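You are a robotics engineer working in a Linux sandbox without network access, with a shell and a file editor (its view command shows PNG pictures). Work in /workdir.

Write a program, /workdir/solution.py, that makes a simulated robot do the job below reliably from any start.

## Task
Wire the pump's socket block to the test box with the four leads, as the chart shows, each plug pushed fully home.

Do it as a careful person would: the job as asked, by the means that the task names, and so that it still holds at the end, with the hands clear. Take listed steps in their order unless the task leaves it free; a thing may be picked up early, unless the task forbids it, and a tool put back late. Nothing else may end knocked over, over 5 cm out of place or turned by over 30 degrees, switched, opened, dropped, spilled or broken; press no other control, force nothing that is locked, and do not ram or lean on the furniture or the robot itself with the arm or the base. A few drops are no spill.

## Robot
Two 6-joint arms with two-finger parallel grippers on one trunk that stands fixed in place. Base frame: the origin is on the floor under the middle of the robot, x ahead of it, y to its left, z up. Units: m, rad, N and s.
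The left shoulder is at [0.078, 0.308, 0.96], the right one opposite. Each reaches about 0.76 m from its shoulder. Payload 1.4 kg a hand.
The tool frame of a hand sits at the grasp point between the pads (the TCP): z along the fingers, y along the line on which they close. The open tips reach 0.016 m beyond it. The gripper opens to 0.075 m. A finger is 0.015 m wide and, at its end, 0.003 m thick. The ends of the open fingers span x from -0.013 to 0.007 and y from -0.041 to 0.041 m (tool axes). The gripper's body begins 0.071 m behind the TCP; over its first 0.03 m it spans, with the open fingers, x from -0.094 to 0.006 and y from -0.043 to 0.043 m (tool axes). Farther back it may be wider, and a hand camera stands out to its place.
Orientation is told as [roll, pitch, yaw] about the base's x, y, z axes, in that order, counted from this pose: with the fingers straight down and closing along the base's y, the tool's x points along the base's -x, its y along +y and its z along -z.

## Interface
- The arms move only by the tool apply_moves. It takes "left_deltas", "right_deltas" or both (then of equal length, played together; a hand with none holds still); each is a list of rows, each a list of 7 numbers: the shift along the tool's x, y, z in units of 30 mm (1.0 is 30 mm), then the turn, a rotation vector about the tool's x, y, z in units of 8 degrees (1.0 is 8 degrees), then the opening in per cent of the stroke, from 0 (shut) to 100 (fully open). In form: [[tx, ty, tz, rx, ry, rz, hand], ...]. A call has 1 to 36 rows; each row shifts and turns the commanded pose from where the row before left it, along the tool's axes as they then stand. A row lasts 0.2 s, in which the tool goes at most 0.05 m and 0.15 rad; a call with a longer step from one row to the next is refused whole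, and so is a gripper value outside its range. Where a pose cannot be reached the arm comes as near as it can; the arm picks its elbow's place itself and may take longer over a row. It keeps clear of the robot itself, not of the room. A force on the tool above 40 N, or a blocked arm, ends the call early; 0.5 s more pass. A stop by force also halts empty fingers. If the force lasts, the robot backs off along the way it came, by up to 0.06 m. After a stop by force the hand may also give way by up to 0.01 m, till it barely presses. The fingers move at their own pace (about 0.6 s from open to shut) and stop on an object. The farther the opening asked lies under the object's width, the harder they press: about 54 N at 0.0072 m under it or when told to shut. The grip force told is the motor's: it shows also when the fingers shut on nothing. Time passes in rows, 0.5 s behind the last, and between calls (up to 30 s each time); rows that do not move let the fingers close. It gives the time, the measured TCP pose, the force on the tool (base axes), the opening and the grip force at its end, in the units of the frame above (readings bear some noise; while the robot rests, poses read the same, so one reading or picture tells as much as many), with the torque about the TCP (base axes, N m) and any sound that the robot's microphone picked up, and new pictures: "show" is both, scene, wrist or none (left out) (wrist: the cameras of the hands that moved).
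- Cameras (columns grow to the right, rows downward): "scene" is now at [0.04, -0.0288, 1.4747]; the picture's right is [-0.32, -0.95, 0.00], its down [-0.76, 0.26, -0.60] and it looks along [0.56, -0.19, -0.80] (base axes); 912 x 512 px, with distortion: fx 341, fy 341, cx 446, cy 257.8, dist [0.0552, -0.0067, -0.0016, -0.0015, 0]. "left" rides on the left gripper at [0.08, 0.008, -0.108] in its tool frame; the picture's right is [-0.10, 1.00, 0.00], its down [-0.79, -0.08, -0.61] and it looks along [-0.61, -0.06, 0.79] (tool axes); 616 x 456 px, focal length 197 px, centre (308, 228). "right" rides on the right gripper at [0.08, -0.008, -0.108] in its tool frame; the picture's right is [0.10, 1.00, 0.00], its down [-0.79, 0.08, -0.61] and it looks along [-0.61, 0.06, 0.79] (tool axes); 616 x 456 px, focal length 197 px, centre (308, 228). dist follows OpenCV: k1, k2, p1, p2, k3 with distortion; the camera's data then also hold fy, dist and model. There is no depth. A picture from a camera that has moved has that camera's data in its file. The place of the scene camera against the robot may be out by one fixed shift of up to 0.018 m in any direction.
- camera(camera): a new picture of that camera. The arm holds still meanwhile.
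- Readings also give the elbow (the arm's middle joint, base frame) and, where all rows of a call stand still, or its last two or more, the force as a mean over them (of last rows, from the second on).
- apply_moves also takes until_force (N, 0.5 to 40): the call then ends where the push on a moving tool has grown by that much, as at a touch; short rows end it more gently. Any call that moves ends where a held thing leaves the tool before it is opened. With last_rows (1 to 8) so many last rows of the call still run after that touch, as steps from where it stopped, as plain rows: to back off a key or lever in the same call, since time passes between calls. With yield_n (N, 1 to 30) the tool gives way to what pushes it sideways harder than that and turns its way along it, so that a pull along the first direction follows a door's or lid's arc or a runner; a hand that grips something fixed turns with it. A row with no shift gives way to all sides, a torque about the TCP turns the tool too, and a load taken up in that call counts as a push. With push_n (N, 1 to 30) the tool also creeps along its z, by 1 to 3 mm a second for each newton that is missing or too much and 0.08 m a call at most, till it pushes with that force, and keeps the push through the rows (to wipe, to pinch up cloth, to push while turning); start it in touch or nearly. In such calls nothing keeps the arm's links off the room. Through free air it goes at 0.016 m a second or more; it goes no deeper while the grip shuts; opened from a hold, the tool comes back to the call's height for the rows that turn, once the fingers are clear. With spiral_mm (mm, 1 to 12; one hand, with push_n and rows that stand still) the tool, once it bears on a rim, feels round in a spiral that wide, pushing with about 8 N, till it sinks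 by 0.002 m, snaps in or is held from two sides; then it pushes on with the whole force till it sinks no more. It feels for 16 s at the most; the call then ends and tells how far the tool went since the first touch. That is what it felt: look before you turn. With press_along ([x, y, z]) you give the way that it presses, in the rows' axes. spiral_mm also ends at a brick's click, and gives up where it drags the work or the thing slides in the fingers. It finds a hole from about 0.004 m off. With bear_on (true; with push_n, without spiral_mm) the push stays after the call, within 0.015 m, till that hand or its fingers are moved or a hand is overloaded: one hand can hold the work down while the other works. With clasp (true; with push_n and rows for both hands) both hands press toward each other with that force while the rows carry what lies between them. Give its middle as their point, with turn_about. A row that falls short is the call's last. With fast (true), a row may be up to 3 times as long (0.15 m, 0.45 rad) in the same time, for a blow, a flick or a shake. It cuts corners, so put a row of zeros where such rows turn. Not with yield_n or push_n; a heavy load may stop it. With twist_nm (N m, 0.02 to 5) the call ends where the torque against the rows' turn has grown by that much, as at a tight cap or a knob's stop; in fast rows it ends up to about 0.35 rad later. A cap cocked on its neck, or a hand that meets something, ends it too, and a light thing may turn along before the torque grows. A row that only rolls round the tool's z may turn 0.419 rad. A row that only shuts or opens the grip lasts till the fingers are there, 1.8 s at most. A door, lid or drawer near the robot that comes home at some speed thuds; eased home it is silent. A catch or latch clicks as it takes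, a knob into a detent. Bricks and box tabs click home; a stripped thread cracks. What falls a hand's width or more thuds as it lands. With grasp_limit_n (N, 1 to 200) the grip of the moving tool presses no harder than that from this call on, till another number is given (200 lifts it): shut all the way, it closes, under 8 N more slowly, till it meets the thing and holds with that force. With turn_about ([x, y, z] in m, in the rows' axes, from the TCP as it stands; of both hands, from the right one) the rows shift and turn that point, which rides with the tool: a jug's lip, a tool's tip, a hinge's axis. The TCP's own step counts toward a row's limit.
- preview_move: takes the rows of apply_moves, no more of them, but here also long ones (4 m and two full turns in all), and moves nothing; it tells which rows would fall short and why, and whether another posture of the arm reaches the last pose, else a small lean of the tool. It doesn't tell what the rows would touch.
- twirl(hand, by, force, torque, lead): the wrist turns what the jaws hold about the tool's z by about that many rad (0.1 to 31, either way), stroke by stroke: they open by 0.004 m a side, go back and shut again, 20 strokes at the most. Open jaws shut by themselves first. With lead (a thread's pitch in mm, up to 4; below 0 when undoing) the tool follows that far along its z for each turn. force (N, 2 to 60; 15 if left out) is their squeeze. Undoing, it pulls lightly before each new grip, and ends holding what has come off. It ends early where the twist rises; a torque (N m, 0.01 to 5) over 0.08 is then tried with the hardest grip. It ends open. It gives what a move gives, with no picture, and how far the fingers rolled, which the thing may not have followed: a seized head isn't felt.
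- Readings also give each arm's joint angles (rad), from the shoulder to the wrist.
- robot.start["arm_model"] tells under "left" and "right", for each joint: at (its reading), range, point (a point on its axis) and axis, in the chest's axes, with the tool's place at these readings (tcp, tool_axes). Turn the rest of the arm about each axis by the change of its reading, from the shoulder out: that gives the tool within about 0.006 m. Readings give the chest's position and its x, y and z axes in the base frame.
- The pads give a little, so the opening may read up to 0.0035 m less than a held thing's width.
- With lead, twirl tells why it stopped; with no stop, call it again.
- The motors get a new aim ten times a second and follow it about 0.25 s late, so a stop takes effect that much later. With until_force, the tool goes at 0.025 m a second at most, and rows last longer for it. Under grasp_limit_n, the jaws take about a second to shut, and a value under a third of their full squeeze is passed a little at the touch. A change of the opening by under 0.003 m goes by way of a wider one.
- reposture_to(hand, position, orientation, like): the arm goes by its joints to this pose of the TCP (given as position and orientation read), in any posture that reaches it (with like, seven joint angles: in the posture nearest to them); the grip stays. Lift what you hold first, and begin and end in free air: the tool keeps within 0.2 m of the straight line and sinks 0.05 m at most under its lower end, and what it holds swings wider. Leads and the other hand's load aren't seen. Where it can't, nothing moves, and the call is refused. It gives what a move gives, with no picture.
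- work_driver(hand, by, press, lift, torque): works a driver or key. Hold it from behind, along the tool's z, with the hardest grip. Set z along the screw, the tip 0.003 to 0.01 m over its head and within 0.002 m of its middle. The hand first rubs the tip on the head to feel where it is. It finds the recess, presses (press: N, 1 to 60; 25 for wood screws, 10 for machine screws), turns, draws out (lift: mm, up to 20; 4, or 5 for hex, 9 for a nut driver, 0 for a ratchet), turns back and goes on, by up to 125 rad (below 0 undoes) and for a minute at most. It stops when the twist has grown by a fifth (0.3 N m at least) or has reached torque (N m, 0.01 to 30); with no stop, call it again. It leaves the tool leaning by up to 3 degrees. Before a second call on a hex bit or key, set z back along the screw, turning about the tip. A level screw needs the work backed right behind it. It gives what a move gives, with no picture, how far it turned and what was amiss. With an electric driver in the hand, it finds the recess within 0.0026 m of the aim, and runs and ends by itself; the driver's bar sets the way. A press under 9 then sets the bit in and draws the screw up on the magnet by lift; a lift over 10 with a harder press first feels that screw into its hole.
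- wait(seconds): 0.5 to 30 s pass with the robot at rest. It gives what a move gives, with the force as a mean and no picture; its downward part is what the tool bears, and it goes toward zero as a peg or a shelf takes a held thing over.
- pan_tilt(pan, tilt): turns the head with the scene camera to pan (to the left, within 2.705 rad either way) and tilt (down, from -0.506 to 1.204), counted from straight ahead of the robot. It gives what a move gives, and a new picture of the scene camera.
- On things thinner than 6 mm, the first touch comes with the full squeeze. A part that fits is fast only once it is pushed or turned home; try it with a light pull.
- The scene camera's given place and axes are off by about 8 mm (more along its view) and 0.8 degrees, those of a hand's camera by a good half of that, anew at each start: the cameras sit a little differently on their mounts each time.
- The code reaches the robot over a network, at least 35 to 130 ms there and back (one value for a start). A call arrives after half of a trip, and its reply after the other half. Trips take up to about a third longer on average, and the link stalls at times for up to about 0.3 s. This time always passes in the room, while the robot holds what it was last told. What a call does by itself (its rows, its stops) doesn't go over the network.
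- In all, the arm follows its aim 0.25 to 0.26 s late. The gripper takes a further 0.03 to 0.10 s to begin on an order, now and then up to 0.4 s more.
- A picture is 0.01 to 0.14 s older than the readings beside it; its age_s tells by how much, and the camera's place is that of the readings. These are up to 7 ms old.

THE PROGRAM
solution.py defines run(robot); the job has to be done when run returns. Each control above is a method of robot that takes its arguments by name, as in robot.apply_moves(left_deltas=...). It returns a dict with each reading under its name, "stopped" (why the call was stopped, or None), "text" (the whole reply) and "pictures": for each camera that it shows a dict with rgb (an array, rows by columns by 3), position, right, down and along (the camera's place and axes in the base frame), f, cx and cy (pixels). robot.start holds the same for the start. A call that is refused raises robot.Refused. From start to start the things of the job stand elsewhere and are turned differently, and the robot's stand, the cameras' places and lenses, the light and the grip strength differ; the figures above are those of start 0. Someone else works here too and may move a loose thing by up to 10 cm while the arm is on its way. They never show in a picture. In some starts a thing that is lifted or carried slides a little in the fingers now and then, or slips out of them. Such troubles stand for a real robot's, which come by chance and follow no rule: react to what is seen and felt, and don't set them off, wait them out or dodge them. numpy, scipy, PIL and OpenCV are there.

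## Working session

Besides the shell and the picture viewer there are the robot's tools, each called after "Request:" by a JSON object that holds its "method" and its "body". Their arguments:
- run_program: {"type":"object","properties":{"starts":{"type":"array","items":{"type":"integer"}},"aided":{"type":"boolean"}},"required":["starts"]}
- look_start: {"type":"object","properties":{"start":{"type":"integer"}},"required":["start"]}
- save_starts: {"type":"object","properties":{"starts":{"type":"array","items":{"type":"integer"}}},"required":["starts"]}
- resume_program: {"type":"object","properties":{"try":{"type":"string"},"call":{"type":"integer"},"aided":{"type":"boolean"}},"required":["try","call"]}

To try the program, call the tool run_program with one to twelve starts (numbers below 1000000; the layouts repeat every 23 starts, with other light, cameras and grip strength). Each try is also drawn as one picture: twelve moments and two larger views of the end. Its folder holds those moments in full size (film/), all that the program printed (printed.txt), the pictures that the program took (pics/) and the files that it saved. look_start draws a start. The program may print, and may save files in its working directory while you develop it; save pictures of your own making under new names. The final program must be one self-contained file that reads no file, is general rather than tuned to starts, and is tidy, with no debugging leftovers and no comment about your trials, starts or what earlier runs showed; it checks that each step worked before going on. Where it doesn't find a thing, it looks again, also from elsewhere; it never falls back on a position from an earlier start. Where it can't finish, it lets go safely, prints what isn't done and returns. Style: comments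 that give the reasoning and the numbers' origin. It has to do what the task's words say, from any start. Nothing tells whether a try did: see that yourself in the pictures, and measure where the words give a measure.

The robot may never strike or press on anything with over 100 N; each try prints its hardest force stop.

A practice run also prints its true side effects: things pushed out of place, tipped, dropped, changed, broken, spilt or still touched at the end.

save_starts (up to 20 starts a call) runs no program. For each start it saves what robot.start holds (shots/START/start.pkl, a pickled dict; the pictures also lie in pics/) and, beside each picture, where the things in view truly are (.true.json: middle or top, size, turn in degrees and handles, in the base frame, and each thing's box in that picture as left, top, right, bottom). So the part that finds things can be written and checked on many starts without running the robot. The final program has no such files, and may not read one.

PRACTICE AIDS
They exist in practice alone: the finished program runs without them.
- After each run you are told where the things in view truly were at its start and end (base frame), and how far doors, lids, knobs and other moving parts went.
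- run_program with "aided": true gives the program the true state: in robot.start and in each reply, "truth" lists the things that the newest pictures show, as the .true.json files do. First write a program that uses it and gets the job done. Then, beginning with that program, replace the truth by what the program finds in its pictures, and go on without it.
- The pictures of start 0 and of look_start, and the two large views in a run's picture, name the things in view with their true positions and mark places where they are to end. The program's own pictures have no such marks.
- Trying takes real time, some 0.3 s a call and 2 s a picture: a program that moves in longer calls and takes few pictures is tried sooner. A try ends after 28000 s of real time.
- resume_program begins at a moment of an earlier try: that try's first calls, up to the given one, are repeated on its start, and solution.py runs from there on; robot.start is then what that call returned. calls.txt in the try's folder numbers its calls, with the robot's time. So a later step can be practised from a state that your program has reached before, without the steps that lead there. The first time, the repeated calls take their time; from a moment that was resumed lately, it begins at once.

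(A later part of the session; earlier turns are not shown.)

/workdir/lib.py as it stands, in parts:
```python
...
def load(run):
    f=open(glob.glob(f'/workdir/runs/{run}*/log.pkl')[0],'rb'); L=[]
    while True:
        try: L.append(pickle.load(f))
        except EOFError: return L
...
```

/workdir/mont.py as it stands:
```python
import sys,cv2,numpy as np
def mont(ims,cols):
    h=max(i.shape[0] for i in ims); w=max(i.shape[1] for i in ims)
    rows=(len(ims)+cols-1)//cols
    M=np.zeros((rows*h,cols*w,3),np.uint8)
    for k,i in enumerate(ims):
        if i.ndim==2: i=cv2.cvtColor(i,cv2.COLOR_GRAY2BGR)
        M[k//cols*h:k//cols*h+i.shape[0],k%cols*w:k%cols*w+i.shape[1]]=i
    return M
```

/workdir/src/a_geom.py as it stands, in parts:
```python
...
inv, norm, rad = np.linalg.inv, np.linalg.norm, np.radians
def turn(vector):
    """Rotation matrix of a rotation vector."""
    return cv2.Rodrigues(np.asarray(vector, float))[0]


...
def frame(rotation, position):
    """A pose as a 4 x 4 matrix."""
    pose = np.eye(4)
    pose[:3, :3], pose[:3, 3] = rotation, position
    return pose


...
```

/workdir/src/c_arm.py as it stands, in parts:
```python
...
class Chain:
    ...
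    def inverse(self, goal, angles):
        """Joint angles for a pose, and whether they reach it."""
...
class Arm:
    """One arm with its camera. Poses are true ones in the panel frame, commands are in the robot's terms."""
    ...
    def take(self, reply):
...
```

```bash
cd /workdir && python3 -c "
from lib import *
L=load('017')
for i in (63,64,65,66,67,140,141,142,143,144,145,146,147,148,149):
    n,kw,r=L[i]
    print(i,n,np.array(r.get('left_joint angles',[0])),np.array(r.get('left_position',[0]))*1000,r.get('left_wrist_force'),r.get('left_moment'))
print(L[0][2]['arm_model']['left']['range'])
print(L[145][2]['text'])
"; ls runs/017_start2/pics | tail -20; cat runs/017_start2/printed.txt | head
```

```text
63 apply_moves [-0.02  0.22  0.    2.2   0.01  1.18 -0.43] [470.  263.6 870. ] [0.2, -1.4, -2.1] [0.03, -0.04, 0.08]
64 apply_moves [ 0.08  0.24  0.    2.33 -0.17  1.25 -0.36] [448.3 231.3 836.7] [0.3, 0.3, 1.4] [0.02, 0.05, -0.08]
65 apply_moves [ 0.08  0.24  0.    2.33 -0.17  1.25 -0.36] [449.3 231.3 837.5] [-2.4, 0.5, -0.5] [0.02, -0.07, -0.05]
66 apply_moves [-0.02  0.23  0.    2.18  0.02  1.2  -0.43] [472.1 266.1 870.2] [0.0, -0.8, -3.6] [0.08, -0.05, 0.08]
67 apply_moves [ 0.07  0.26  0.    2.32 -0.15  1.27 -0.35] [448.4 236.9 831.9] [0.4, 0.1, 1.9] [0.01, 0.04, -0.04]
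140 apply_moves [-0.24  0.28  0.    2.44 -0.27  1.93  0.38] [402.8 429.6 805.5] [3.5, 0.5, -1.7] [-0.07, 0.07, -0.1]
141 camera [0] [0] None None
142 apply_moves [-0.26  0.44  0.    2.49 -0.46  1.92  0.37] [396.5 431.  762.5] [1.0, 0.1, 3.8] [0.02, 0.08, 0.07]
143 apply_moves [-0.26  0.47  0.    2.49 -0.5   1.92  0.35] [395.  431.  754.8] [-15.6, -7.4, 24.3] [-0.28, -0.02, -0.1]
144 camera [0] [0] None None
145 apply_moves [-0.25  0.48  0.    2.49 -0.52  1.91  0.35] [402.  427.9 755.9] [-1.6, -1.9, 3.0] [0.01, 0.01, -0.02]
146 apply_moves [-0.26  0.45  0.    2.48 -0.48  1.91  0.36] [403.5 431.4 763.6] [0.3, -0.7, -4.3] [0.05, -0.03, 0.03]
147 camera [0] [0] None None
148 apply_moves [-0.21  0.57  0.    2.22 -0.33  1.94  0.4 ] [463.  429.9 765. ] [-3.2, 0.0, 1.4] [-0.01, -0.09, -0.06]
149 apply_moves [-0.21  0.6   0.    2.21 -0.34  1.93  0.4 ] [462.7 427.8 755.7] [-7.5, -0.5, 4.6] [-0.04, -0.04, -0.04]
[[-2.58309, 3.01942], [-1.53589, 2.05949], [0.0, 0.0], [0.03491, 3.05433], [-1.53589, 1.53589], [0.03491, 3.10669], [-2.05949, 2.05949]]
time: 189.3
left_position: [0.402, 0.4279, 0.7559]
left_orientation: [0.021, -0.757, 0.714]
left_wrist_force: [-1.6, -1.9, 3.0]
left_mean force: [-14.55, -7.37, 23.42]
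left_moment: [0.01, 0.01, -0.02]
left_width: 0.0035
left_grasp_force: 3.4
left_joint angles: [-0.248, 0.478, 0.0, 2.487, -0.518, 1.906, 0.353]
left_elbow: [0.1973, 0.335, 1.1955]
right_position: [0.2788, -0.496, 1.0087]
right_orientation: [0.01, -0.066, -0.099]
right_wrist_force: [-0.1, 0.6, 0.2]
right_mean force: [0.21, -0.3, -0.03]
right_moment: [0.02, 0.0, 0.01]
right_width: 0.0751
right_grasp_force: 0.1
right_joint angles: [-0.675, 0.183, 0.0, 1.501, 1.408, 1.525, -0.574]
right_elbow: [0.1114, -0.3412, 1.2197]
left joints allow a turn about the tool's z of: [2.443, -1.745]
chest position: [-0.0001, 0.0001, 0.9601]
chest axes: [[1.0, 0.0, 0.0001], [0.0, 1.0, 0.0001], [-0.0001, -0.0001, 1.0]]
head pan, tilt: [-0.04, 0.925]
stops so far: 1, the hardest at 40 N
stopped in row 1 (left hand): the force on the tool passed its limit at 40 N (the readings are from after the stop); the commanded pose is now the measured one
147_left.json
147_left.png
150_left.json
150_left.png
154_left.json
154_left.png
157_left.json
157_left.png
163_left.json
163_left.png
167_left.json
167_left.png
170_left.json
170_left.png
173_left.json
173_left.png
177_left.json
177_left.png
182_left.json
182_left.png
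```

View /workdir/runs/017_start2/film.png

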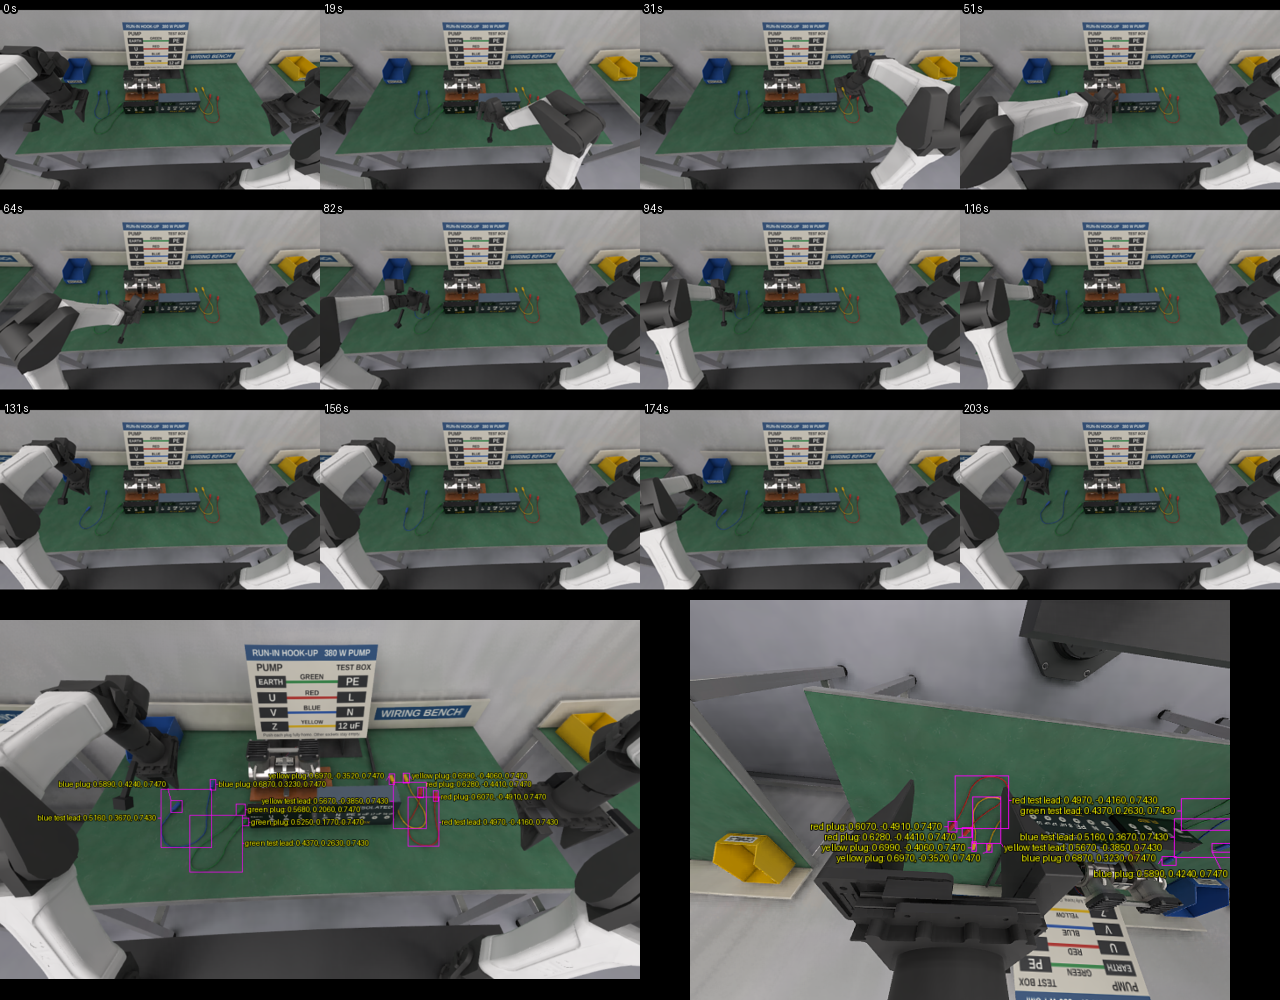

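```bash
cd /workdir && cat exp10.py; ls runs; python3 -c "
from lib import *
L=load('017')
print(L[65][2]['text'].split('\n')[-1])
"; ls; ls v | head -80
```

```text
def run(robot):
    robot=Spy(robot); F=Faces(); rng=np.random.default_rng(1)
    P,score=F.search(View(robot.start['pictures']['scene']))
    A=calib(robot,F,P,'left')
    c,h,_,_=max(truth(A),key=lambda t:t[0][1]); fw=turn([0,0,h])[:,0]
    R=hand_axes(h,D(44)); p=c-fw*(.012+.006); p[2]=-.0445+.0163
    A.opening=.034
    A.move(frame(R,p+[0,0,.06])); A.move(frame(R,p+[0,0,.015]),pace=.01)
    g=frame(R,p+[0,0,-.002]); A.move(g,pace=.003); st(A,'down',g)
    A.grip(0); st(A,'shut')
    A.move(shifted(A.pose,z=.06),pace=.01); held(A,'up')
    R=hand_axes(0,D(44))
    A.move(frame(R,[-.10,.10,.03]),frame(R,[-.10,-.044,.02]))
    tip=R.T@[.0436,0,-.0094]
    def see(tag):
        v=A.look(); pose,n=F.locate(v,v.pose); A.trim=pose@inv(v.pose)@A.trim
        t=(carry(A.pose,tip)-S)*1000
        note('   ',tag,n,(gap(v.pose,pose)*K6)[:3],'tip',t,'rot',turn_vector(A.pose[:3,:3]@R.T)*57.3); return t
    def at(x,y,z): return frame(R,S+np.array([x,y,z])*MM-R@tip)
    def push(f): return np.array([f,0,0.]),tip
    for k,(name,roll) in enumerate((('U',0),('EARTH',0),('L',-10),('PE',-25))):
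        S=panel_point(SOCKETS[name]); R=hand_axes(0,D(44),D(roll))
        A.move(at(-40,0,5)); A.move(at(-12,0,5),pace=.01); see('first '+name); note(A.angles)
        for y in (0,2,-2,4,-4):
            A.move(at(-6,y,5),pace=.003); A.move(at(-2,y,5),pace=.002); A.move(at(-2,y,5),push=push(2)); t0=see('touch')
            if y==0: held(A,'touch')
            A.move(at(t0[0],y,-5),at(t0[0],y,0),pace=.001,push=push(2)); t=see('slid')
            if t[0]>t0[0]+1.5: break
        for f in ((8,14,18,20,12,18,0,24) if k==0 else (8,14,18,22,0,18)):
            A.move(at(t[0]+1,*t[1:]),push=push(f)); st(A,f'f {f}'); t[0]=see(f'f {f}')[0]
            if f in (18,24): held(A,'')
        A.move(at(*t)); see('relax'); held(A,'relax')
        for f in (5,10,14,17):
            A.move(at(t[0]-1,*t[1:]),push=push(-f)); st(A,f'pull {f}')
            if carry(A.pose,tip)[0]<-.001: break
        A.move(at(-20,*t[1:]),pace=.004); held(A,'out')
        if A.width<.005 or carry(A.pose,tip)[0]>-.01: return
003_start0
004_start0
004_start23
004_start46
005_start0
006_start0
007_start0
008_start0
009_start0
009_start11
009_start16
010_start0
011_start0
012_start0
013_start0
014_start14
014_start2
014_start33
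014_start4
014_start7
014_start8
015_start14
015_start2
015_start4
015_start8
016_start2
016_start4
016_start8
017_start2
stopped in row 1 (left hand): the force on the tool changed by as much as was asked; the commanded pose now lies on the row's line, as far along as the tool got
build.sh
dev.py
devlib.py
exp1.py
exp10.py
exp11.py
exp12.py
exp13.py
exp2.py
exp3.py
exp4.py
exp5.py
exp6.py
exp7.py
exp8.py
exp9.py
exp_head.py
kin.py
lib.py
mont.py
pics
runs
shots
show.py
solution.py
src
start0
t1.py
t10.py
t11.py
t12.py
t13.py
t14.py
t15.py
t16.py
t17.py
t18.py
t19.py
t2.py
t20.py
t21.py
t22.py
t23.py
t3.py
t4.py
t5.py
t6.py
t7.py
t8.py
t9.py
tr.py
v
a.png
b.png
cal.pkl
cal2.pkl
cal3.pkl
m0.png
m1.png
m2.png
m3.png
panels.pkl
poses.pkl
sheet.npy
```

```bash
cd /workdir && cat runs/013*/notes.txt | cut -c1-260 | head -120
```

```text
[[ 0.  -0.6  0.4  0.3 -0.   0.2]
 [ 0.  -2.7 -0.2  0.1  0.3  0.1]
 [ 2.3 -3.  -0.9 -0.2  0.4 -0.3]
 [-0.3  3.1  0.3 -0.2 -0.3 -0.1]
 [-2.1  3.2  0.2 -0.   0.3  0.1]] [-10.7   9.7  42.2  -5.9 -25.3  66.5] [475.2 137.4 771. ]
16 down pos [ 64.6 107.1 -28. ] cmd-pos [ 7.2 -2.3 -5.3 -0.7 -0.8 -0.2] goal-pos [ 1.1 -0.6 -2.2  0.3 -0.2 -0.1] F [-6.   1.1  6.3] w 0.0345 None []
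17 shut pos [ 66.9 105.5 -27.7] cmd-pos [ 4.9 -1.2 -5.6 -0.5 -0.3 -0.2]  F [-5.1  0.7  4.7] w 0.0124 None []
       up plug [ 83.5 116.   20.5] 7.0 89 [0.796, 0.813] tcp [ 66.6 105.5  30.3] tilt 43.6 0.0124
    first U 18 [-1.  -1.7  1.2] tip [-11.9  -3.1   5.8] rot [-0.1  0.2 -0.1]
[ 0.7  0.5  2.2 -0.2  2.   0.5]
    touch 18 [ 0.3  0.1 -0.4] tip [-3.3 -0.8  4.4] rot [ 0.1 -0.  -0.5]
       touch plug [-26.5 -44.    3.5] -1.0 90 [0.779, 0.796] tcp [-46.9 -44.5  13.7] tilt 44.0 0.0124
    slid 18 [ 0.4 -0.2 -0.2] tip [1.3 0.8 1.6] rot [ 0.  -0.6  0.7]
31 f 8 pos [-38.6 -42.7  12.2] cmd-pos [ 42.9 -10.5  49.6  -4.8 -10.3   2.5]  F [-5.6  0.3 -5.6] w 0.0124 None []
    f 8 18 [-1.5  0.1 -0.7] tip [3.5 0.8 1.9] rot [-0.4 -0.2 -0. ]
33 f 14 pos [-36.6 -42.6  11.4] cmd-pos [ 66.4  -4.4  63.3  -5.4 -16.3   6.8]  F [-14.6   4.   -0.8] w 0.0124 None []
    f 14 18 [-1.1 -0.4  0.3] tip [5.8 0.8 2.2] rot [-0.2 -0.3 -0. ]
35 f 18 pos [-32.2 -43.   11.8] cmd-pos [ 81.2  -6.2  85.   -8.5 -20.3   7.2]  F [-17.9   1.7  -2. ] w 0.0124 None ['heard: snap']
    f 18 18 [-1.1 -0.1  0.1] tip [10.3  0.7  2.3] rot [-0.2 -0.6  0.2]
        plug [-12.5 -43.    0.5] -1.0 89 [0.777, 0.794] tcp [-33.4 -43.5  11.2] tilt 44.6 0.0124
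38 f 20 pos [-32.6 -43.1  11.3] cmd-pos [ 93.1  -4.8  97.6 -10.  -23.    8.2]  F [-24.7   4.1   0.8] w 0.0124 None []
    f 20 18 [-0.7 -0.2  0.3] tip [10.3  0.7  2.3] rot [-0.  -0.4  0.1]
40 f 12 pos [-34.8 -43.9  11. ] cmd-pos [ 64.   -6.9  53.6  -6.  -13.9   4.6]  F [-18.6   2.6   1.6] w 0.0124 None []
    f 12 18 [ 1.4 -0.1 -0.3] tip [10.4  0.7  2.2] rot [ 0.1 -0.1 -0.1]
42 f 18 pos [-32.  -42.7  11.6] cmd-pos [ 87.4  -6.2  85.3  -9.  -21.    7.3]  F [-24.3   3.4   2.2] w 0.0123 None []
    f 18 18 [-1.1  0.1  0.4] tip [10.4  0.7  2. ] rot [ 0.1 -0.  -0.1]
        plug [-12.5 -43.    0.5] -1.0 89 [0.777, 0.794] tcp [-33.2 -43.2  11.4] tilt 44.0 0.0123
45 f 0 pos [-36.9 -45.5   9.8] cmd-pos [ 4.8  0.8 -6.4 -0.6  0.7  0.4]  F [-7.6  2.3  4.4] w 0.0123 None []
    f 0 18 [3.4 1.4 0.2] tip [10.4  0.8  1.6] rot [ 0.2  0.4 -0.1]
47 f 24 pos [-32.  -42.2  11.9] cmd-pos [0. 0. 0. 0. 0. 0.]  F [-0.1 -1.1  0.1] w 0.0123 stopped in row 11 (left hand): the arm was blocked; the commanded pose is now the measured one ['stops so far: 1', 'stopped in row 11 (left hand): the arm was blocked; the
    f 24 18 [-1.1 -0.4 -0.8] tip [10.4  0.9  1.3] rot [0.  0.2 0. ]
        plug [-12.5 -43.    0.5] -1.0 90 [0.777, 0.793] tcp [-33.2 -43.1  10.8] tilt 43.8 0.0123
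    relax 18 [ 0.4 -0.8 -0. ] tip [10.4  0.9  1.3] rot [0.  0.2 0. ]
       relax plug [-12.5 -43.    0.5] -1.0 90 [0.777, 0.793] tcp [-33.2 -43.1  10.9] tilt 43.8 0.0123
53 pull 5 pos [-34.4 -45.3  10. ] cmd-pos [-24.3   8.2 -11.2   3.2   4.9  -1.5]  F [ 6.5 -3.5 -2.5] w 0.0123 None ['stops so far: 1']
54 pull 10 pos [-36.7 -45.8  10. ] cmd-pos [-47.8  11.2 -24.4   4.2  10.8  -3.6]  F [ 8.  -1.4 -4. ] w 0.0123 None ['stops so far: 1']
55 pull 14 pos [-41.  -45.8   8.9] cmd-pos [-71.   22.9 -38.3   7.6  14.9  -4.2]  F [11.6 -3.   0.4] w 0.0123 None ['stops so far: 1']
56 pull 17 pos [-38.7 -45.7  10.3] cmd-pos [0. 0. 0. 0. 0. 0.]  F [ 0.6  0.9 -1.4] w 0.0123 stopped in row 2 (left hand): the arm was blocked; the commanded pose is now the measured one ['stops so far: 2', 'stopped in row 2 (left hand): the arm was blocked; th
       out plug [-42.5 -44.   -1.5] -2.0 90 [0.775, 0.791] tcp [-64.6 -45.2   8.7] tilt 43.5 0.0123
    first EARTH 17 [ 2.4  0.2 -0.1] tip [-9.9 -7.9  5.3] rot [-1.  0. -1.]
[ 0.5  0.4  2.3 -0.3  1.9  0.4]
    touch 17 [-0.2  0.6 -1.1] tip [-1.5 -1.6  4. ] rot [ 0.2  0.  -0.3]
       touch plug [-26.5   0.    3.5] -1.0 90 [0.779, 0.796] tcp [-45.1  -1.4  13.4] tilt 44.0 0.0123
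    slid 16 [-0.4 -0.1  0.1] tip [1.7 0.9 1.1] rot [-0.  -0.8  0.6]
69 f 8 pos [-38.8   2.   11.7] cmd-pos [ 45.8 -11.2  52.   -4.4 -11.6   2.1]  F [-6.   0.9 -6.1] w 0.0118 None ['stops so far: 2']
    f 8 16 [-1.  -0.6 -0.3] tip [3.7 0.8 1.5] rot [-0.4  0.3 -0. ]
71 f 14 pos [-35.7   1.2  11.2] cmd-pos [ 72.8 -11.3  75.4  -6.1 -19.4   5.5]  F [-14.4   4.    0.2] w 0.0118 None ['stops so far: 2']
    f 14 16 [-1.  -0.3  0.4] tip [6.9 0.7 1.7] rot [-0.3 -0.3  0.1]
73 f 18 pos [-31.1   0.8  11.4] cmd-pos [ 84.9  -8.7  93.5  -8.  -22.5   5.9]  F [-19.7   2.4  -0.6] w 0.0118 None ['heard: snap', 'stops so far: 2']
    f 18 16 [-1.1 -0.3 -0.1] tip [11.4  0.6  1.9] rot [-0.3 -0.6  0.3]
        plug [-12.5   2.    0.5] -1.0 90 [0.776, 0.794] tcp [-32.3   0.4  10.8] tilt 44.6 0.0118
76 f 22 pos [-30.9   1.4  11.1] cmd-pos [103.   -6.4 119.7  -9.8 -27.7   7.6]  F [-28.9   3.    3.3] w 0.0118 None ['stops so far: 2']
    f 22 16 [-1.3 -0.7  0.3] tip [11.4  0.6  1.9] rot [-0.4 -0.5  0.2]
78 f 0 pos [-37.   -1.3   8.5] cmd-pos [ 6.3  0.7 -3.4 -0.3  0.  -0.3]  F [-8.   2.8  4.5] w 0.0117 None ['stops so far: 2']
    f 0 16 [4.5 1.4 0.4] tip [11.4  0.7  1.3] rot [ 0.5  0.6 -0.4]
80 f 18 pos [-28.3   2.3  12.9] cmd-pos [ 84.2  -1.2  86.8  -7.9 -23.6   8.1]  F [-18.2   0.4   4.4] w 0.0117 None ['stops so far: 2']
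    f 18 16 [-3.5 -0.5 -0.3] tip [11.4  0.7  1.1] rot [-0.   0.3  0.1]
        plug [-12.5   2.    0.5] -1.0 90 [0.776, 0.794] tcp [-32.1   0.7  10.7] tilt 43.7 0.0117
    relax 16 [3.4 0.9 0.1] tip [11.5  0.8  0.7] rot [ 0.1 -0.1 -0.1]
       relax plug [-12.5   2.    0.5] -1.0 91 [0.775, 0.794] tcp [-32.1   0.8  10. ] tilt 44.1 0.0117
86 pull 5 pos [-33.3  -0.8  10.1] cmd-pos [-33.3  12.8 -17.6   3.4   6.7  -0.7]  F [ 9.  -2.7 -2.5] w 0.0117 None ['stops so far: 2']
87 pull 10 pos [-35.9  -0.6   8.9] cmd-pos [-55.1  21.9 -30.9   5.5  12.   -1.8]  F [12.2 -3.8 -2.5] w 0.0117 None ['stops so far: 2']
88 pull 14 pos [-39.   -0.9   9.7] cmd-pos [-70.5  24.9 -37.9   6.3  15.9  -2. ]  F [10.3 -2.1 -0.6] w 0.0117 None ['stops so far: 2']
89 pull 17 pos [-97.8  21.  -25.9] cmd-pos [-43.9  18.3 -25.    3.9  10.   -1. ]  F [ 2.  -0.1  6.6] w 0.0117 None ['heard: pop', 'stops so far: 2']
       out plug [-55.5   6.   -5.5] 2.0 102 [0.764, 0.793] tcp [-75.7   4.6   2. ] tilt 41.7 0.0117
    first L 17 [-3.   2.9  5. ] tip [-22.7   1.3   2. ] rot [-0.   2.3 -0.9]
[0.9 0.8 1.7 0.1 2.1 0.8]
    touch 18 [-0.4 -0.  -0. ] tip [-4.9  0.1  4.3] rot [-0.   0.6 -0.1]
       touch plug [ -25.5 -213.     6.5] 3.0 105 [0.777, 0.806] tcp [ -48.4 -209.5   14. ] tilt 43.4 0.0117
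    slid 18 [-0.   0.   0.2] tip [-5.1  1.  -3.5] rot [-0.1  0.5  0.1]
    touch 18 [ 0.1 -0.2 -0.3] tip [-4.9  2.3  3.4] rot [ 0.3  0.6 -0.4]
    slid 19 [0.2 0.3 0.2] tip [-5.   2.7 -1.2] rot [ 0.1  0.4 -0.4]
    touch 15 [-0.3 -0.2 -0.5] tip [-4.9 -3.7  4.9] rot [-0.   0.5 -0.6]
    slid 18 [-0.1 -0.3  0.5] tip [-5.1 -0.  -3.5] rot [ 0.5  0.5 -0.2]
    touch 17 [-0.3  0.1 -0.6] tip [-4.9 -1.6  4.8] rot [-0.7  0.5 -1.2]
    slid 19 [ 0.6 -0.2  0.7] tip [-4.9  4.8 -1.6] rot [0.  0.3 0.1]
    touch 15 [-0.3  0.6  0.1] tip [-5.  -4.4  4.7] rot [ 0.3  0.4 -0.6]
    slid 17 [-0.1  0.1 -0.2] tip [-5.1 -4.3 -3.4] rot [-0.3  0.5 -0.1]
126 f 8 pos [ -47.6 -212.4    6.3] cmd-pos [37.4  9.1 18.6 -1.5 -8.1  5.7]  F [-5.3 -0.6  2.9] w 0.0115 None ['stops so far: 2']
    f 8 17 [-0.8 -0.7  0.8] tip [-5.  -4.1 -3.2] rot [-0.2  0.4  0. ]
128 f 14 pos [ -46.1 -212.6    6.3] cmd-pos [ 70.5   9.1  54.7  -6.  -14.4   9.9]  F [-17.3   7.6   1.8] w 0.0115 None ['stops so far: 2']
    f 14 18 [-2.2 -0.6  0.1] tip [-4.8 -4.  -3.3] rot [ 0.5 -0.4  0.3]
130 f 18 pos [ -50.6 -215.7    5.5] cmd-pos [0. 0. 0. 0. 0. 0.]  F [-0.3 -1.4  0.3] w 0.0115 stopped in row 2 (left hand): the arm was blocked; the commanded pose is now the measured one ['stops so far: 3', 'stopped in row 2 (left hand): the arm was blocked; t
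    f 18 18 [ 1.7  0.6 -0.5] tip [-5.  -4.1 -3.7] rot [ 0.7 -0.3  0.2]
        plug [ -25.5 -218.    -1.5] 5.0 106 [0.768, 0.798] tcp [ -48.7 -214.     5.4] tilt 44.3 0.0115
133 f 22 pos [ -48.3 -213.2    5.2] cmd-pos [0. 0. 0. 0. 0. 0.]  F [-0.4 -0.6 -1.1] w 0.0115 stopped in row 8 (left hand): the arm was blocked; the commanded pose is now the measured one ['stops so far: 4', 'stopped in row 8 (left hand): the arm was blocked; t
    f 22 18 [-0.2  0.   0.2] tip [-5.  -3.9 -3.8] rot [ 0.7 -0.3 -0.3]
135 f 0 pos [ -49.5 -214.2    4.5] cmd-pos [ 5.1 -4.9 12.3 -2.4 -0.7  0.2]  F [-0.7 -2.7 -1.8] w 0.0115 None ['stops so far: 4']
    f 0 18 [0.9 0.  0.2] tip [-5.  -4.5 -4.6] rot [ 0.1  0.2 -0.2]
137 f 18 pos [ -47.6 -213.8    5.5] cmd-pos [0. 0. 0. 0. 0. 0.]  F [-0.5 -1.4 -0.2] w 0.0115 stopped in row 6 (left hand): the arm was blocked; the commanded pose is now the measured one ['stops so far: 5', 'stopped in row 6 (left hand): the arm was blocked; t
    f 18 17 [-1.1  0.2 -0.6] tip [-5.1 -4.3 -4.6] rot [ 0.1  0.2 -0.2]
        plug [ -25.5 -218.    -2.5] 4.0 106 [0.767, 0.797] tcp [ -48.7 -213.8    4.8] tilt 43.7 0.0115
    relax 17 [ 0.4 -0.4 -0.1] tip [-5.1 -4.3 -4.6] rot [ 0.1  0.2 -0.2]
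       relax plug [ -25.5 -218.    -2.5] 4.0 106 [0.767, 0.797] tcp [ -48.7 -213.8    4.8] tilt 43.7 0.0115
143 pull 5 pos [ -64.3 -212.9   -3.1] cmd-pos [-9.7 -3.2  2.5 -0.5  1.3 -1.3]  F [ 3.2 -3.9 -2.5] w 0.0115 None ['stops so far: 5']
       out plug [ -33.5 -214.     1.5] 6.0 107 [0.771, 0.802] tcp [ -57.8 -211.9    8.4] tilt 45.5 0.0115
    first PE 13 [-0.9  1.8 -1.8] tip [-5.9  5.6  9.4] rot [-0.2 -1.   0.6]
[ 0.9  0.9  1.5 -0.1  2.   0.9]
    touch 15 [ 0.3 -0.6 -2. ] tip [-6.2 -1.1  2.3] rot [ 0.1  0.3 -0.7]
       touch plug [ -25.5 -294.     5.5] 4.0 104 [0.776, 0.803] tcp [ -49.7 -287.9   11. ] tilt 43.5 0.0115
    slid 15 [ 0.2  0.6 -0.6] tip [-6.3 -1.3  1.4] rot [-0.4  0.2 -0.5]
    touch 13 [-0.2  0.1  1.3] tip [-6.3  6.1 -2.5] rot [ 1.2  1.4 -0.2]
    slid 13 [ 0.  -0.  -0.2] tip [-6.3  5.7 -3.3] rot [0.7 0.7 0. ]
    touch 15 [ 0.3  0.3 -0.7] tip [-6.2  1.4  1.3] rot [ 1.1  0.6 -0.3]
    slid 15 [-0.   0.  -0.7] tip [-6.2  0.3 -1.1] rot [0.2 0.6 0. ]
    touch 15 [-0.3 -0.3  1. ] tip [-6.3  5.6 -1.4] rot [ 0.6  1.3 -0.4]
    slid 14 [ 0.7  0.2 -0.2] tip [-6.2  5.8 -2.3] rot [0.5 0.4 0. ]
    touch 15 [-0.5  0.5 -0.6] tip [-6.3 -3.2  1.1] rot [ 0.8  0.8 -0.7]
    slid 15 [ 0.2 -0.7  0.2] tip [-6.3 -3.4  0.8] rot [ 0.4  0.2 -0.1]
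180 f 8 pos [ -46.9 -288.1    8.9] cmd-pos [48.8 16.7 38.3 -3.8 -7.9  8.4]  F [-6.6 -6.5 -0.7] w 0.0115 None ['stops so far: 5']
    f 8 15 [-2.5 -1.2  0.3] tip [-6.  -3.2  0.4] rot [ 0.  -0.1  0.1]
182 f 14 pos [ -47.4 -288.6    8.9] cmd-pos [ 78.1  26.6  48.6  -5.  -11.2  11.9]  F [-17.7   2.8   0.4] w 0.0115 None ['stops so far: 5']
    f 14 15 [-2.  -0.7  0.1] tip [-5.9 -3.   0.3] rot [ 0.4 -0.3 -0.3]
184 f 18 pos [ -47.9 -289.1    8.9] cmd-pos [ 98.6  37.1  66.6  -7.2 -14.3  15.9]  F [-24.8   7.    0.4] w 0.0115 None ['stops so far: 5']
    f 18 15 [-1.4 -0.6  0.1] tip [-5.8 -3.1  0.4] rot [ 0.1 -0.1 -0.1]
        plug [ -25.5 -296.     3.5] 5.0 105 [0.774, 0.801] tcp [ -49.5 -290.3    8.8] tilt 44.1 0.0115
187 f 22 pos [ -48.  -289.4    9.1] cmd-pos [117.3  50.5  83.1  -8.7 -17.8  19.7]  F [-28.    7.    1.2] w 0.0115 None ['stops so far: 5']
    f 22 15 [-1.3 -0.5  0.1] tip [-5.8 -3.1  0.3] rot [0.2 0.1 0.1]
189 f 0 pos [ -57.4 -296.3    7.3] cmd-pos [11.3 -0.4 -0.7 -1.  -0.9  0.7]  F [-8.7  5.3  2.9] w 0.0115 None ['stops so far: 5']
    f 0 16 [ 7.2  2.8 -0.3] tip [-6.2 -3.9 -0.8] rot [ 0.2  0.6 -0.7]
```

```bash
cd /workdir
cat > t24.py <<'E'
from lib import *
class R: pass
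for run in ('016_start2','016_start4','017','015_start14','013'):
  try: L=load(run)
  except Exception as e: print(run,e); continue
  r=R(); r.start=L[0][2]
  for side in ('left','right'):
    A=Arm(r,side); rec=[]
    for n,kw,rep in L[1:]:
        if n=='reposture_to' and kw['hand']==side: break
        if n!='apply_moves' or side+'_deltas' not in kw: continue
        if rep['stopped'] or 'out of reach' in rep['text']: break
        q=[A.chain.inverse(A.command,A.angles)[0]]
        for row in kw[side+'_deltas']:
            A.command=A.command@frame(turn(np.array(row[3:6])*rad(8)),np.array(row[:3])*.03); q.append(A.chain.inverse(A.command,q[-1])[0])
        A.take(rep); m=A.chain.inverse(A.reading,A.angles)[0]; q=np.array(q)
        d=q[-1]-q[max(0,len(q)-6)]; d2=q[-1]-q[max(0,len(q)-3)]
        way=np.where((np.abs(d)>.06)&(d*d2>0),np.sign(d),0)
        if A.reading[2,3]>.8: rec.append((way,(q[-1]-m)*1000))
    if len(rec)<4: continue
    W=np.array([w for w,_ in rec]); Ld=np.array([l for _,l in rec])
    print(run,side,len(rec),' | '.join('%5.1f±%.1f %5.1f±%.1f'%(Ld[W[:,j]<0,j].mean(),Ld[W[:,j]<0,j].std(),Ld[W[:,j]>0,j].mean(),Ld[W[:,j]>0,j].std()) for j in range(6)))
E
python3 t24.py 2>/dev/null
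```

```text
016_start2 left 35  -2.6±2.0   3.9±2.3 | -19.9±6.6  20.5±5.1 | -17.0±6.9  12.4±5.1 | -15.4±4.0  14.6±6.3 | -17.3±3.7  17.4±4.4 | -12.7±2.6  12.7±3.3
016_start4 left 21  -0.5±6.2   3.9±3.0 | -23.2±5.4  22.0±5.1 | -19.4±4.6  11.0±3.8 | -16.0±5.9  12.8±6.0 | -15.8±2.6  18.1±4.7 | -11.7±4.3  10.1±1.1
016_start4 right 18  -5.6±4.0   3.2±4.0 | -19.5±7.0  17.4±4.0 | -21.4±4.7  13.2±5.1 | -16.3±5.7  20.2±3.0 | -18.0±3.1  12.1±4.6 | -15.7±2.2  11.3±3.7
017 left 12  -3.2±2.3   1.8±2.4 | -23.8±1.8  17.4±2.0 | -17.9±6.8  11.2±6.0 | -16.5±4.6  20.3±5.9 | -17.0±3.1  15.5±0.3 | -12.3±2.9  11.2±2.1
017 right 11  -7.2±1.9   3.4±1.1 | -20.9±2.2  16.5±3.4 | -20.5±1.6  15.6±2.6 | -16.7±7.0  16.9±1.1 | -13.0±2.9  11.1±2.2 | -12.2±1.6  12.7±2.7
013 left 20  -5.7±1.6   2.8±1.1 | -18.6±7.2  18.0±3.4 | -19.1±3.8  10.6±1.6 | -99.9±108.0 -34.0±88.9 | -15.4±0.8  38.0±40.6 | -17.1±2.5  12.2±2.4
```

```bash
cd /workdir && python3 -c "
from lib import *
P=pickle.load(open('v/panels.pkl','rb'))
print(type(P))
for s in range(23):
    t=json.load(open(glob.glob(f'shots/{s}/pics/*scene.true.json')[0]))
    t=t if isinstance(t,list) else t.get('things',t)
    if s==0: print(t)
    p=P[s][0] if isinstance(P[s],tuple) else P[s]
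    print(s,np.round(p[:2,3],3),' '.join('%s(%.0f,%.0f,%.0f)'%(x['name'][0],(x['centre'][0]-.491)*1000,(x['centre'][1]-p[1,3])*1000,(x['yaw']+90+180)%360-180) for x in sorted(t,key=lambda x:x['name']) if x['name'].endswith('plug')))
"
```

```text
<class 'dict'>
[{'name': 'green test lead', 'centre': [0.453, 0.199, 0.743], 'corners': [[0.384, 0.16, 0.742], [0.564, 0.186, 0.747], [0.556, 0.239, 0.747], [0.369, 0.213, 0.742]], 'top_z': 0.747, 'box': [259, 301, 310, 376]}, {'name': 'green plug', 'centre': [0.579, 0.242, 0.747], 'size': [0.014, 0.014, 0.052], 'yaw': -82.0, 'tilt': 90, 'foot_top_z': [0.739, 0.755], 'box': [255, 285, 264, 302]}, {'name': 'green plug', 'centre': [0.587, 0.189, 0.747], 'size': [0.014, 0.014, 0.052], 'yaw': -83.0, 'tilt': 90, 'foot_top_z': [0.74, 0.754], 'box': [279, 276, 285, 292]}, {'name': 'red test lead', 'centre': [0.407, -0.533, 0.743], 'corners': [[0.51, -0.574, 0.747], [0.517, -0.521, 0.747], [0.337, -0.49, 0.742], [0.331, -0.557, 0.742]], 'top_z': 0.747, 'box': [557, 228, 611, 293]}, {'name': 'red plug', 'centre': [0.54, -0.524, 0.747], 'size': [0.014, 0.014, 0.052], 'yaw': -98.0, 'tilt': 90, 'foot_top_z': [0.74, 0.754], 'box': [549, 218, 558, 233]}, {'name': 'red plug', 'centre': [0.532, -0.577, 0.747], 'size': [0.014, 0.014, 0.052], 'yaw': -98.0, 'tilt': 90, 'foot_top_z': [0.74, 0.754], 'box': [568, 215, 577, 229]}, {'name': 'blue test lead', 'centre': [0.435, 0.299, 0.744], 'corners': [[0.4, 0.222, 0.745], [0.533, 0.349, 0.747], [0.501, 0.391, 0.747], [0.359, 0.265, 0.745]], 'top_z': 0.747, 'box': [183, 324, 274, 392]}, {'name': 'blue plug', 'centre': [0.518, 0.405, 0.747], 'size': [0.014, 0.014, 0.052], 'yaw': -51.0, 'tilt': 90, 'foot_top_z': [0.74, 0.754], 'box': [168, 332, 186, 346]}, {'name': 'blue plug', 'centre': [0.552, 0.362,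 0.747], 'size': [0.014, 0.014, 0.052], 'yaw': -54.0, 'tilt': 90, 'foot_top_z': [0.739, 0.755], 'box': [193, 313, 209, 327]}, {'name': 'yellow test lead', 'centre': [0.571, -0.403, 0.743], 'corners': [[0.495, -0.437, 0.742], [0.681, -0.416, 0.747], [0.675, -0.363, 0.747], [0.487, -0.382, 0.742]], 'top_z': 0.747, 'box': [480, 200, 534, 256]}, {'name': 'yellow plug', 'centre': [0.697, -0.36, 0.747], 'size': [0.014, 0.014, 0.052], 'yaw': -83.0, 'tilt': 90, 'foot_top_z': [0.74, 0.754], 'box': [473, 195, 482, 207]}, {'name': 'yellow plug', 'centre': [0.704, -0.414, 0.747], 'size': [0.014, 0.014, 0.052], 'yaw': -83.0, 'tilt': 90, 'foot_top_z': [0.74, 0.754], 'box': [488, 190, 498, 201]}]
0 [0.51 0.14] b(27,264,39) b(61,221,36) g(88,101,8) g(96,48,7) r(49,-665,-8) r(41,-718,-8) y(206,-501,7) y(213,-555,7)
1 [0.5  0.07] b(276,230,-17) b(260,179,-17) g(136,130,16) g(150,78,16) r(45,-622,17) r(61,-673,17) y(230,-483,-38) y(197,-525,-38)
2 [0.49 0.15] b(188,223,11) b(197,170,10) g(77,54,-30) g(34,26,-36) r(137,-592,-22) r(116,-642,-22) y(206,-503,3) y(208,-557,2)
3 [0.49 0.14] b(54,258,-33) b(24,212,-33) g(218,107,-18) g(201,56,-18) r(270,-562,3) r(272,-616,3) y(168,-497,-17) y(152,-547,-16)
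4 [0.51 0.06] b(196,181,12) b(207,128,12) g(51,143,9) g(61,89,10) r(216,-520,-17) r(200,-572,-17) y(145,-423,8) y(157,-477,6)
5 [0.49 0.13] b(246,229,-29) b(219,182,-29) g(243,114,2) r(57,-642,-6) r(51,-696,-6) y(156,-475,-7) y(149,-528,-7)
6 [0.5  0.11] b(146,286,-32) b(118,240,-32) g(173,144,21) g(193,94,21) r(223,-473,35) r(254,-516,35) y(130,-476,-21) y(111,-526,-21)
7 [0.49 0.12] b(117,248,32) b(146,202,32) g(164,123,23) g(185,74,23) r(18,-626,12) r(32,-639,29)
8 [0.5  0.14] b(41,226,-1) b(40,172,-1) g(125,120,21) g(143,70,21) r(222,-509,14) r(236,-561,14) y(117,-452,-22) y(97,-502,-22)
9 [0.51 0.14] b(179,251,-2) b(177,197,-2) g(12,108,24) g(34,58,24) r(130,-586,5) r(135,-639,5) y(181,-482,4) y(185,-536,4)
10 [0.51 0.12] b(89,279,35) b(120,235,35) g(67,137,8) g(75,83,9) r(251,-471,36) r(283,-514,36) y(7,-531,11) y(17,-584,11)
11 [0.53 0.24] b(283,236,-14) b(269,184,-14) g(164,153,3) g(167,100,3) r(64,-651,17) r(79,-703,17) y(169,-526,22) y(189,-576,22)
12 [0.51 0.12] b(47,234,39) b(81,193,39) g(168,137,3) g(171,83,3) r(231,-562,-27) r(207,-610,-27) y(139,-512,0) y(139,-565,0)
13 [0.5 0.2] b(86,254,36) b(117,211,36) g(51,119,33) g(80,74,33) r(122,-656,28) r(148,-703,28) y(39,-565,-1) y(38,-619,-1)
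14 [0.5  0.15] b(219,252,28) b(245,205,28) g(98,54,-17) g(83,3,-17) r(198,-636,-24) r(175,-685,-22) y(164,-526,22)
15 [0.5  0.19] b(59,244,8) b(66,190,8) g(74,137,6) g(79,83,6) r(32,-653,-27) r(7,-701,-27) y(212,-484,-18) y(195,-534,-18)
16 [0.51 0.02] b(104,286,28) b(130,238,28) g(184,144,19) g(201,93,19) r(127,-683,-31) y(195,-504,21)
17 [0.51 0.12] b(77,246,12) b(87,194,11) g(82,93,-10) g(76,51,-7) r(244,-548,3) r(247,-601,3) y(100,-478,-14) y(87,-530,-14)
18 [0.51 0.13] b(251,143,-10) b(242,91,-10) g(108,151,-20) g(90,101,-20) r(251,-490,-16) r(236,-542,-16)
19 [0.49 0.03] b(190,190,-2) b(189,136,-2) g(109,145,-13) g(97,93,-13) r(258,-511,-34) r(228,-555,-34) y(74,-495,7) y(81,-548,7)
20 [0.49 0.11] b(191,298,-4) b(188,245,-4) g(75,111,17) g(91,60,18) r(97,-549,-8) r(89,-602,-8) y(152,-453,-15) y(138,-505,-15)
21 [0.52 0.16] b(84,265,16) b(98,214,16) g(235,155,-15) g(221,103,-15) r(82,-607,33) r(112,-652,33) y(153,-482,21)
22 [0.51 0.14] b(223,235,-29) b(197,188,-29) g(72,137,-4) g(68,83,-4) r(179,-600,-32) r(151,-646,-32) y(53,-490,1) y(54,-544,1)
```

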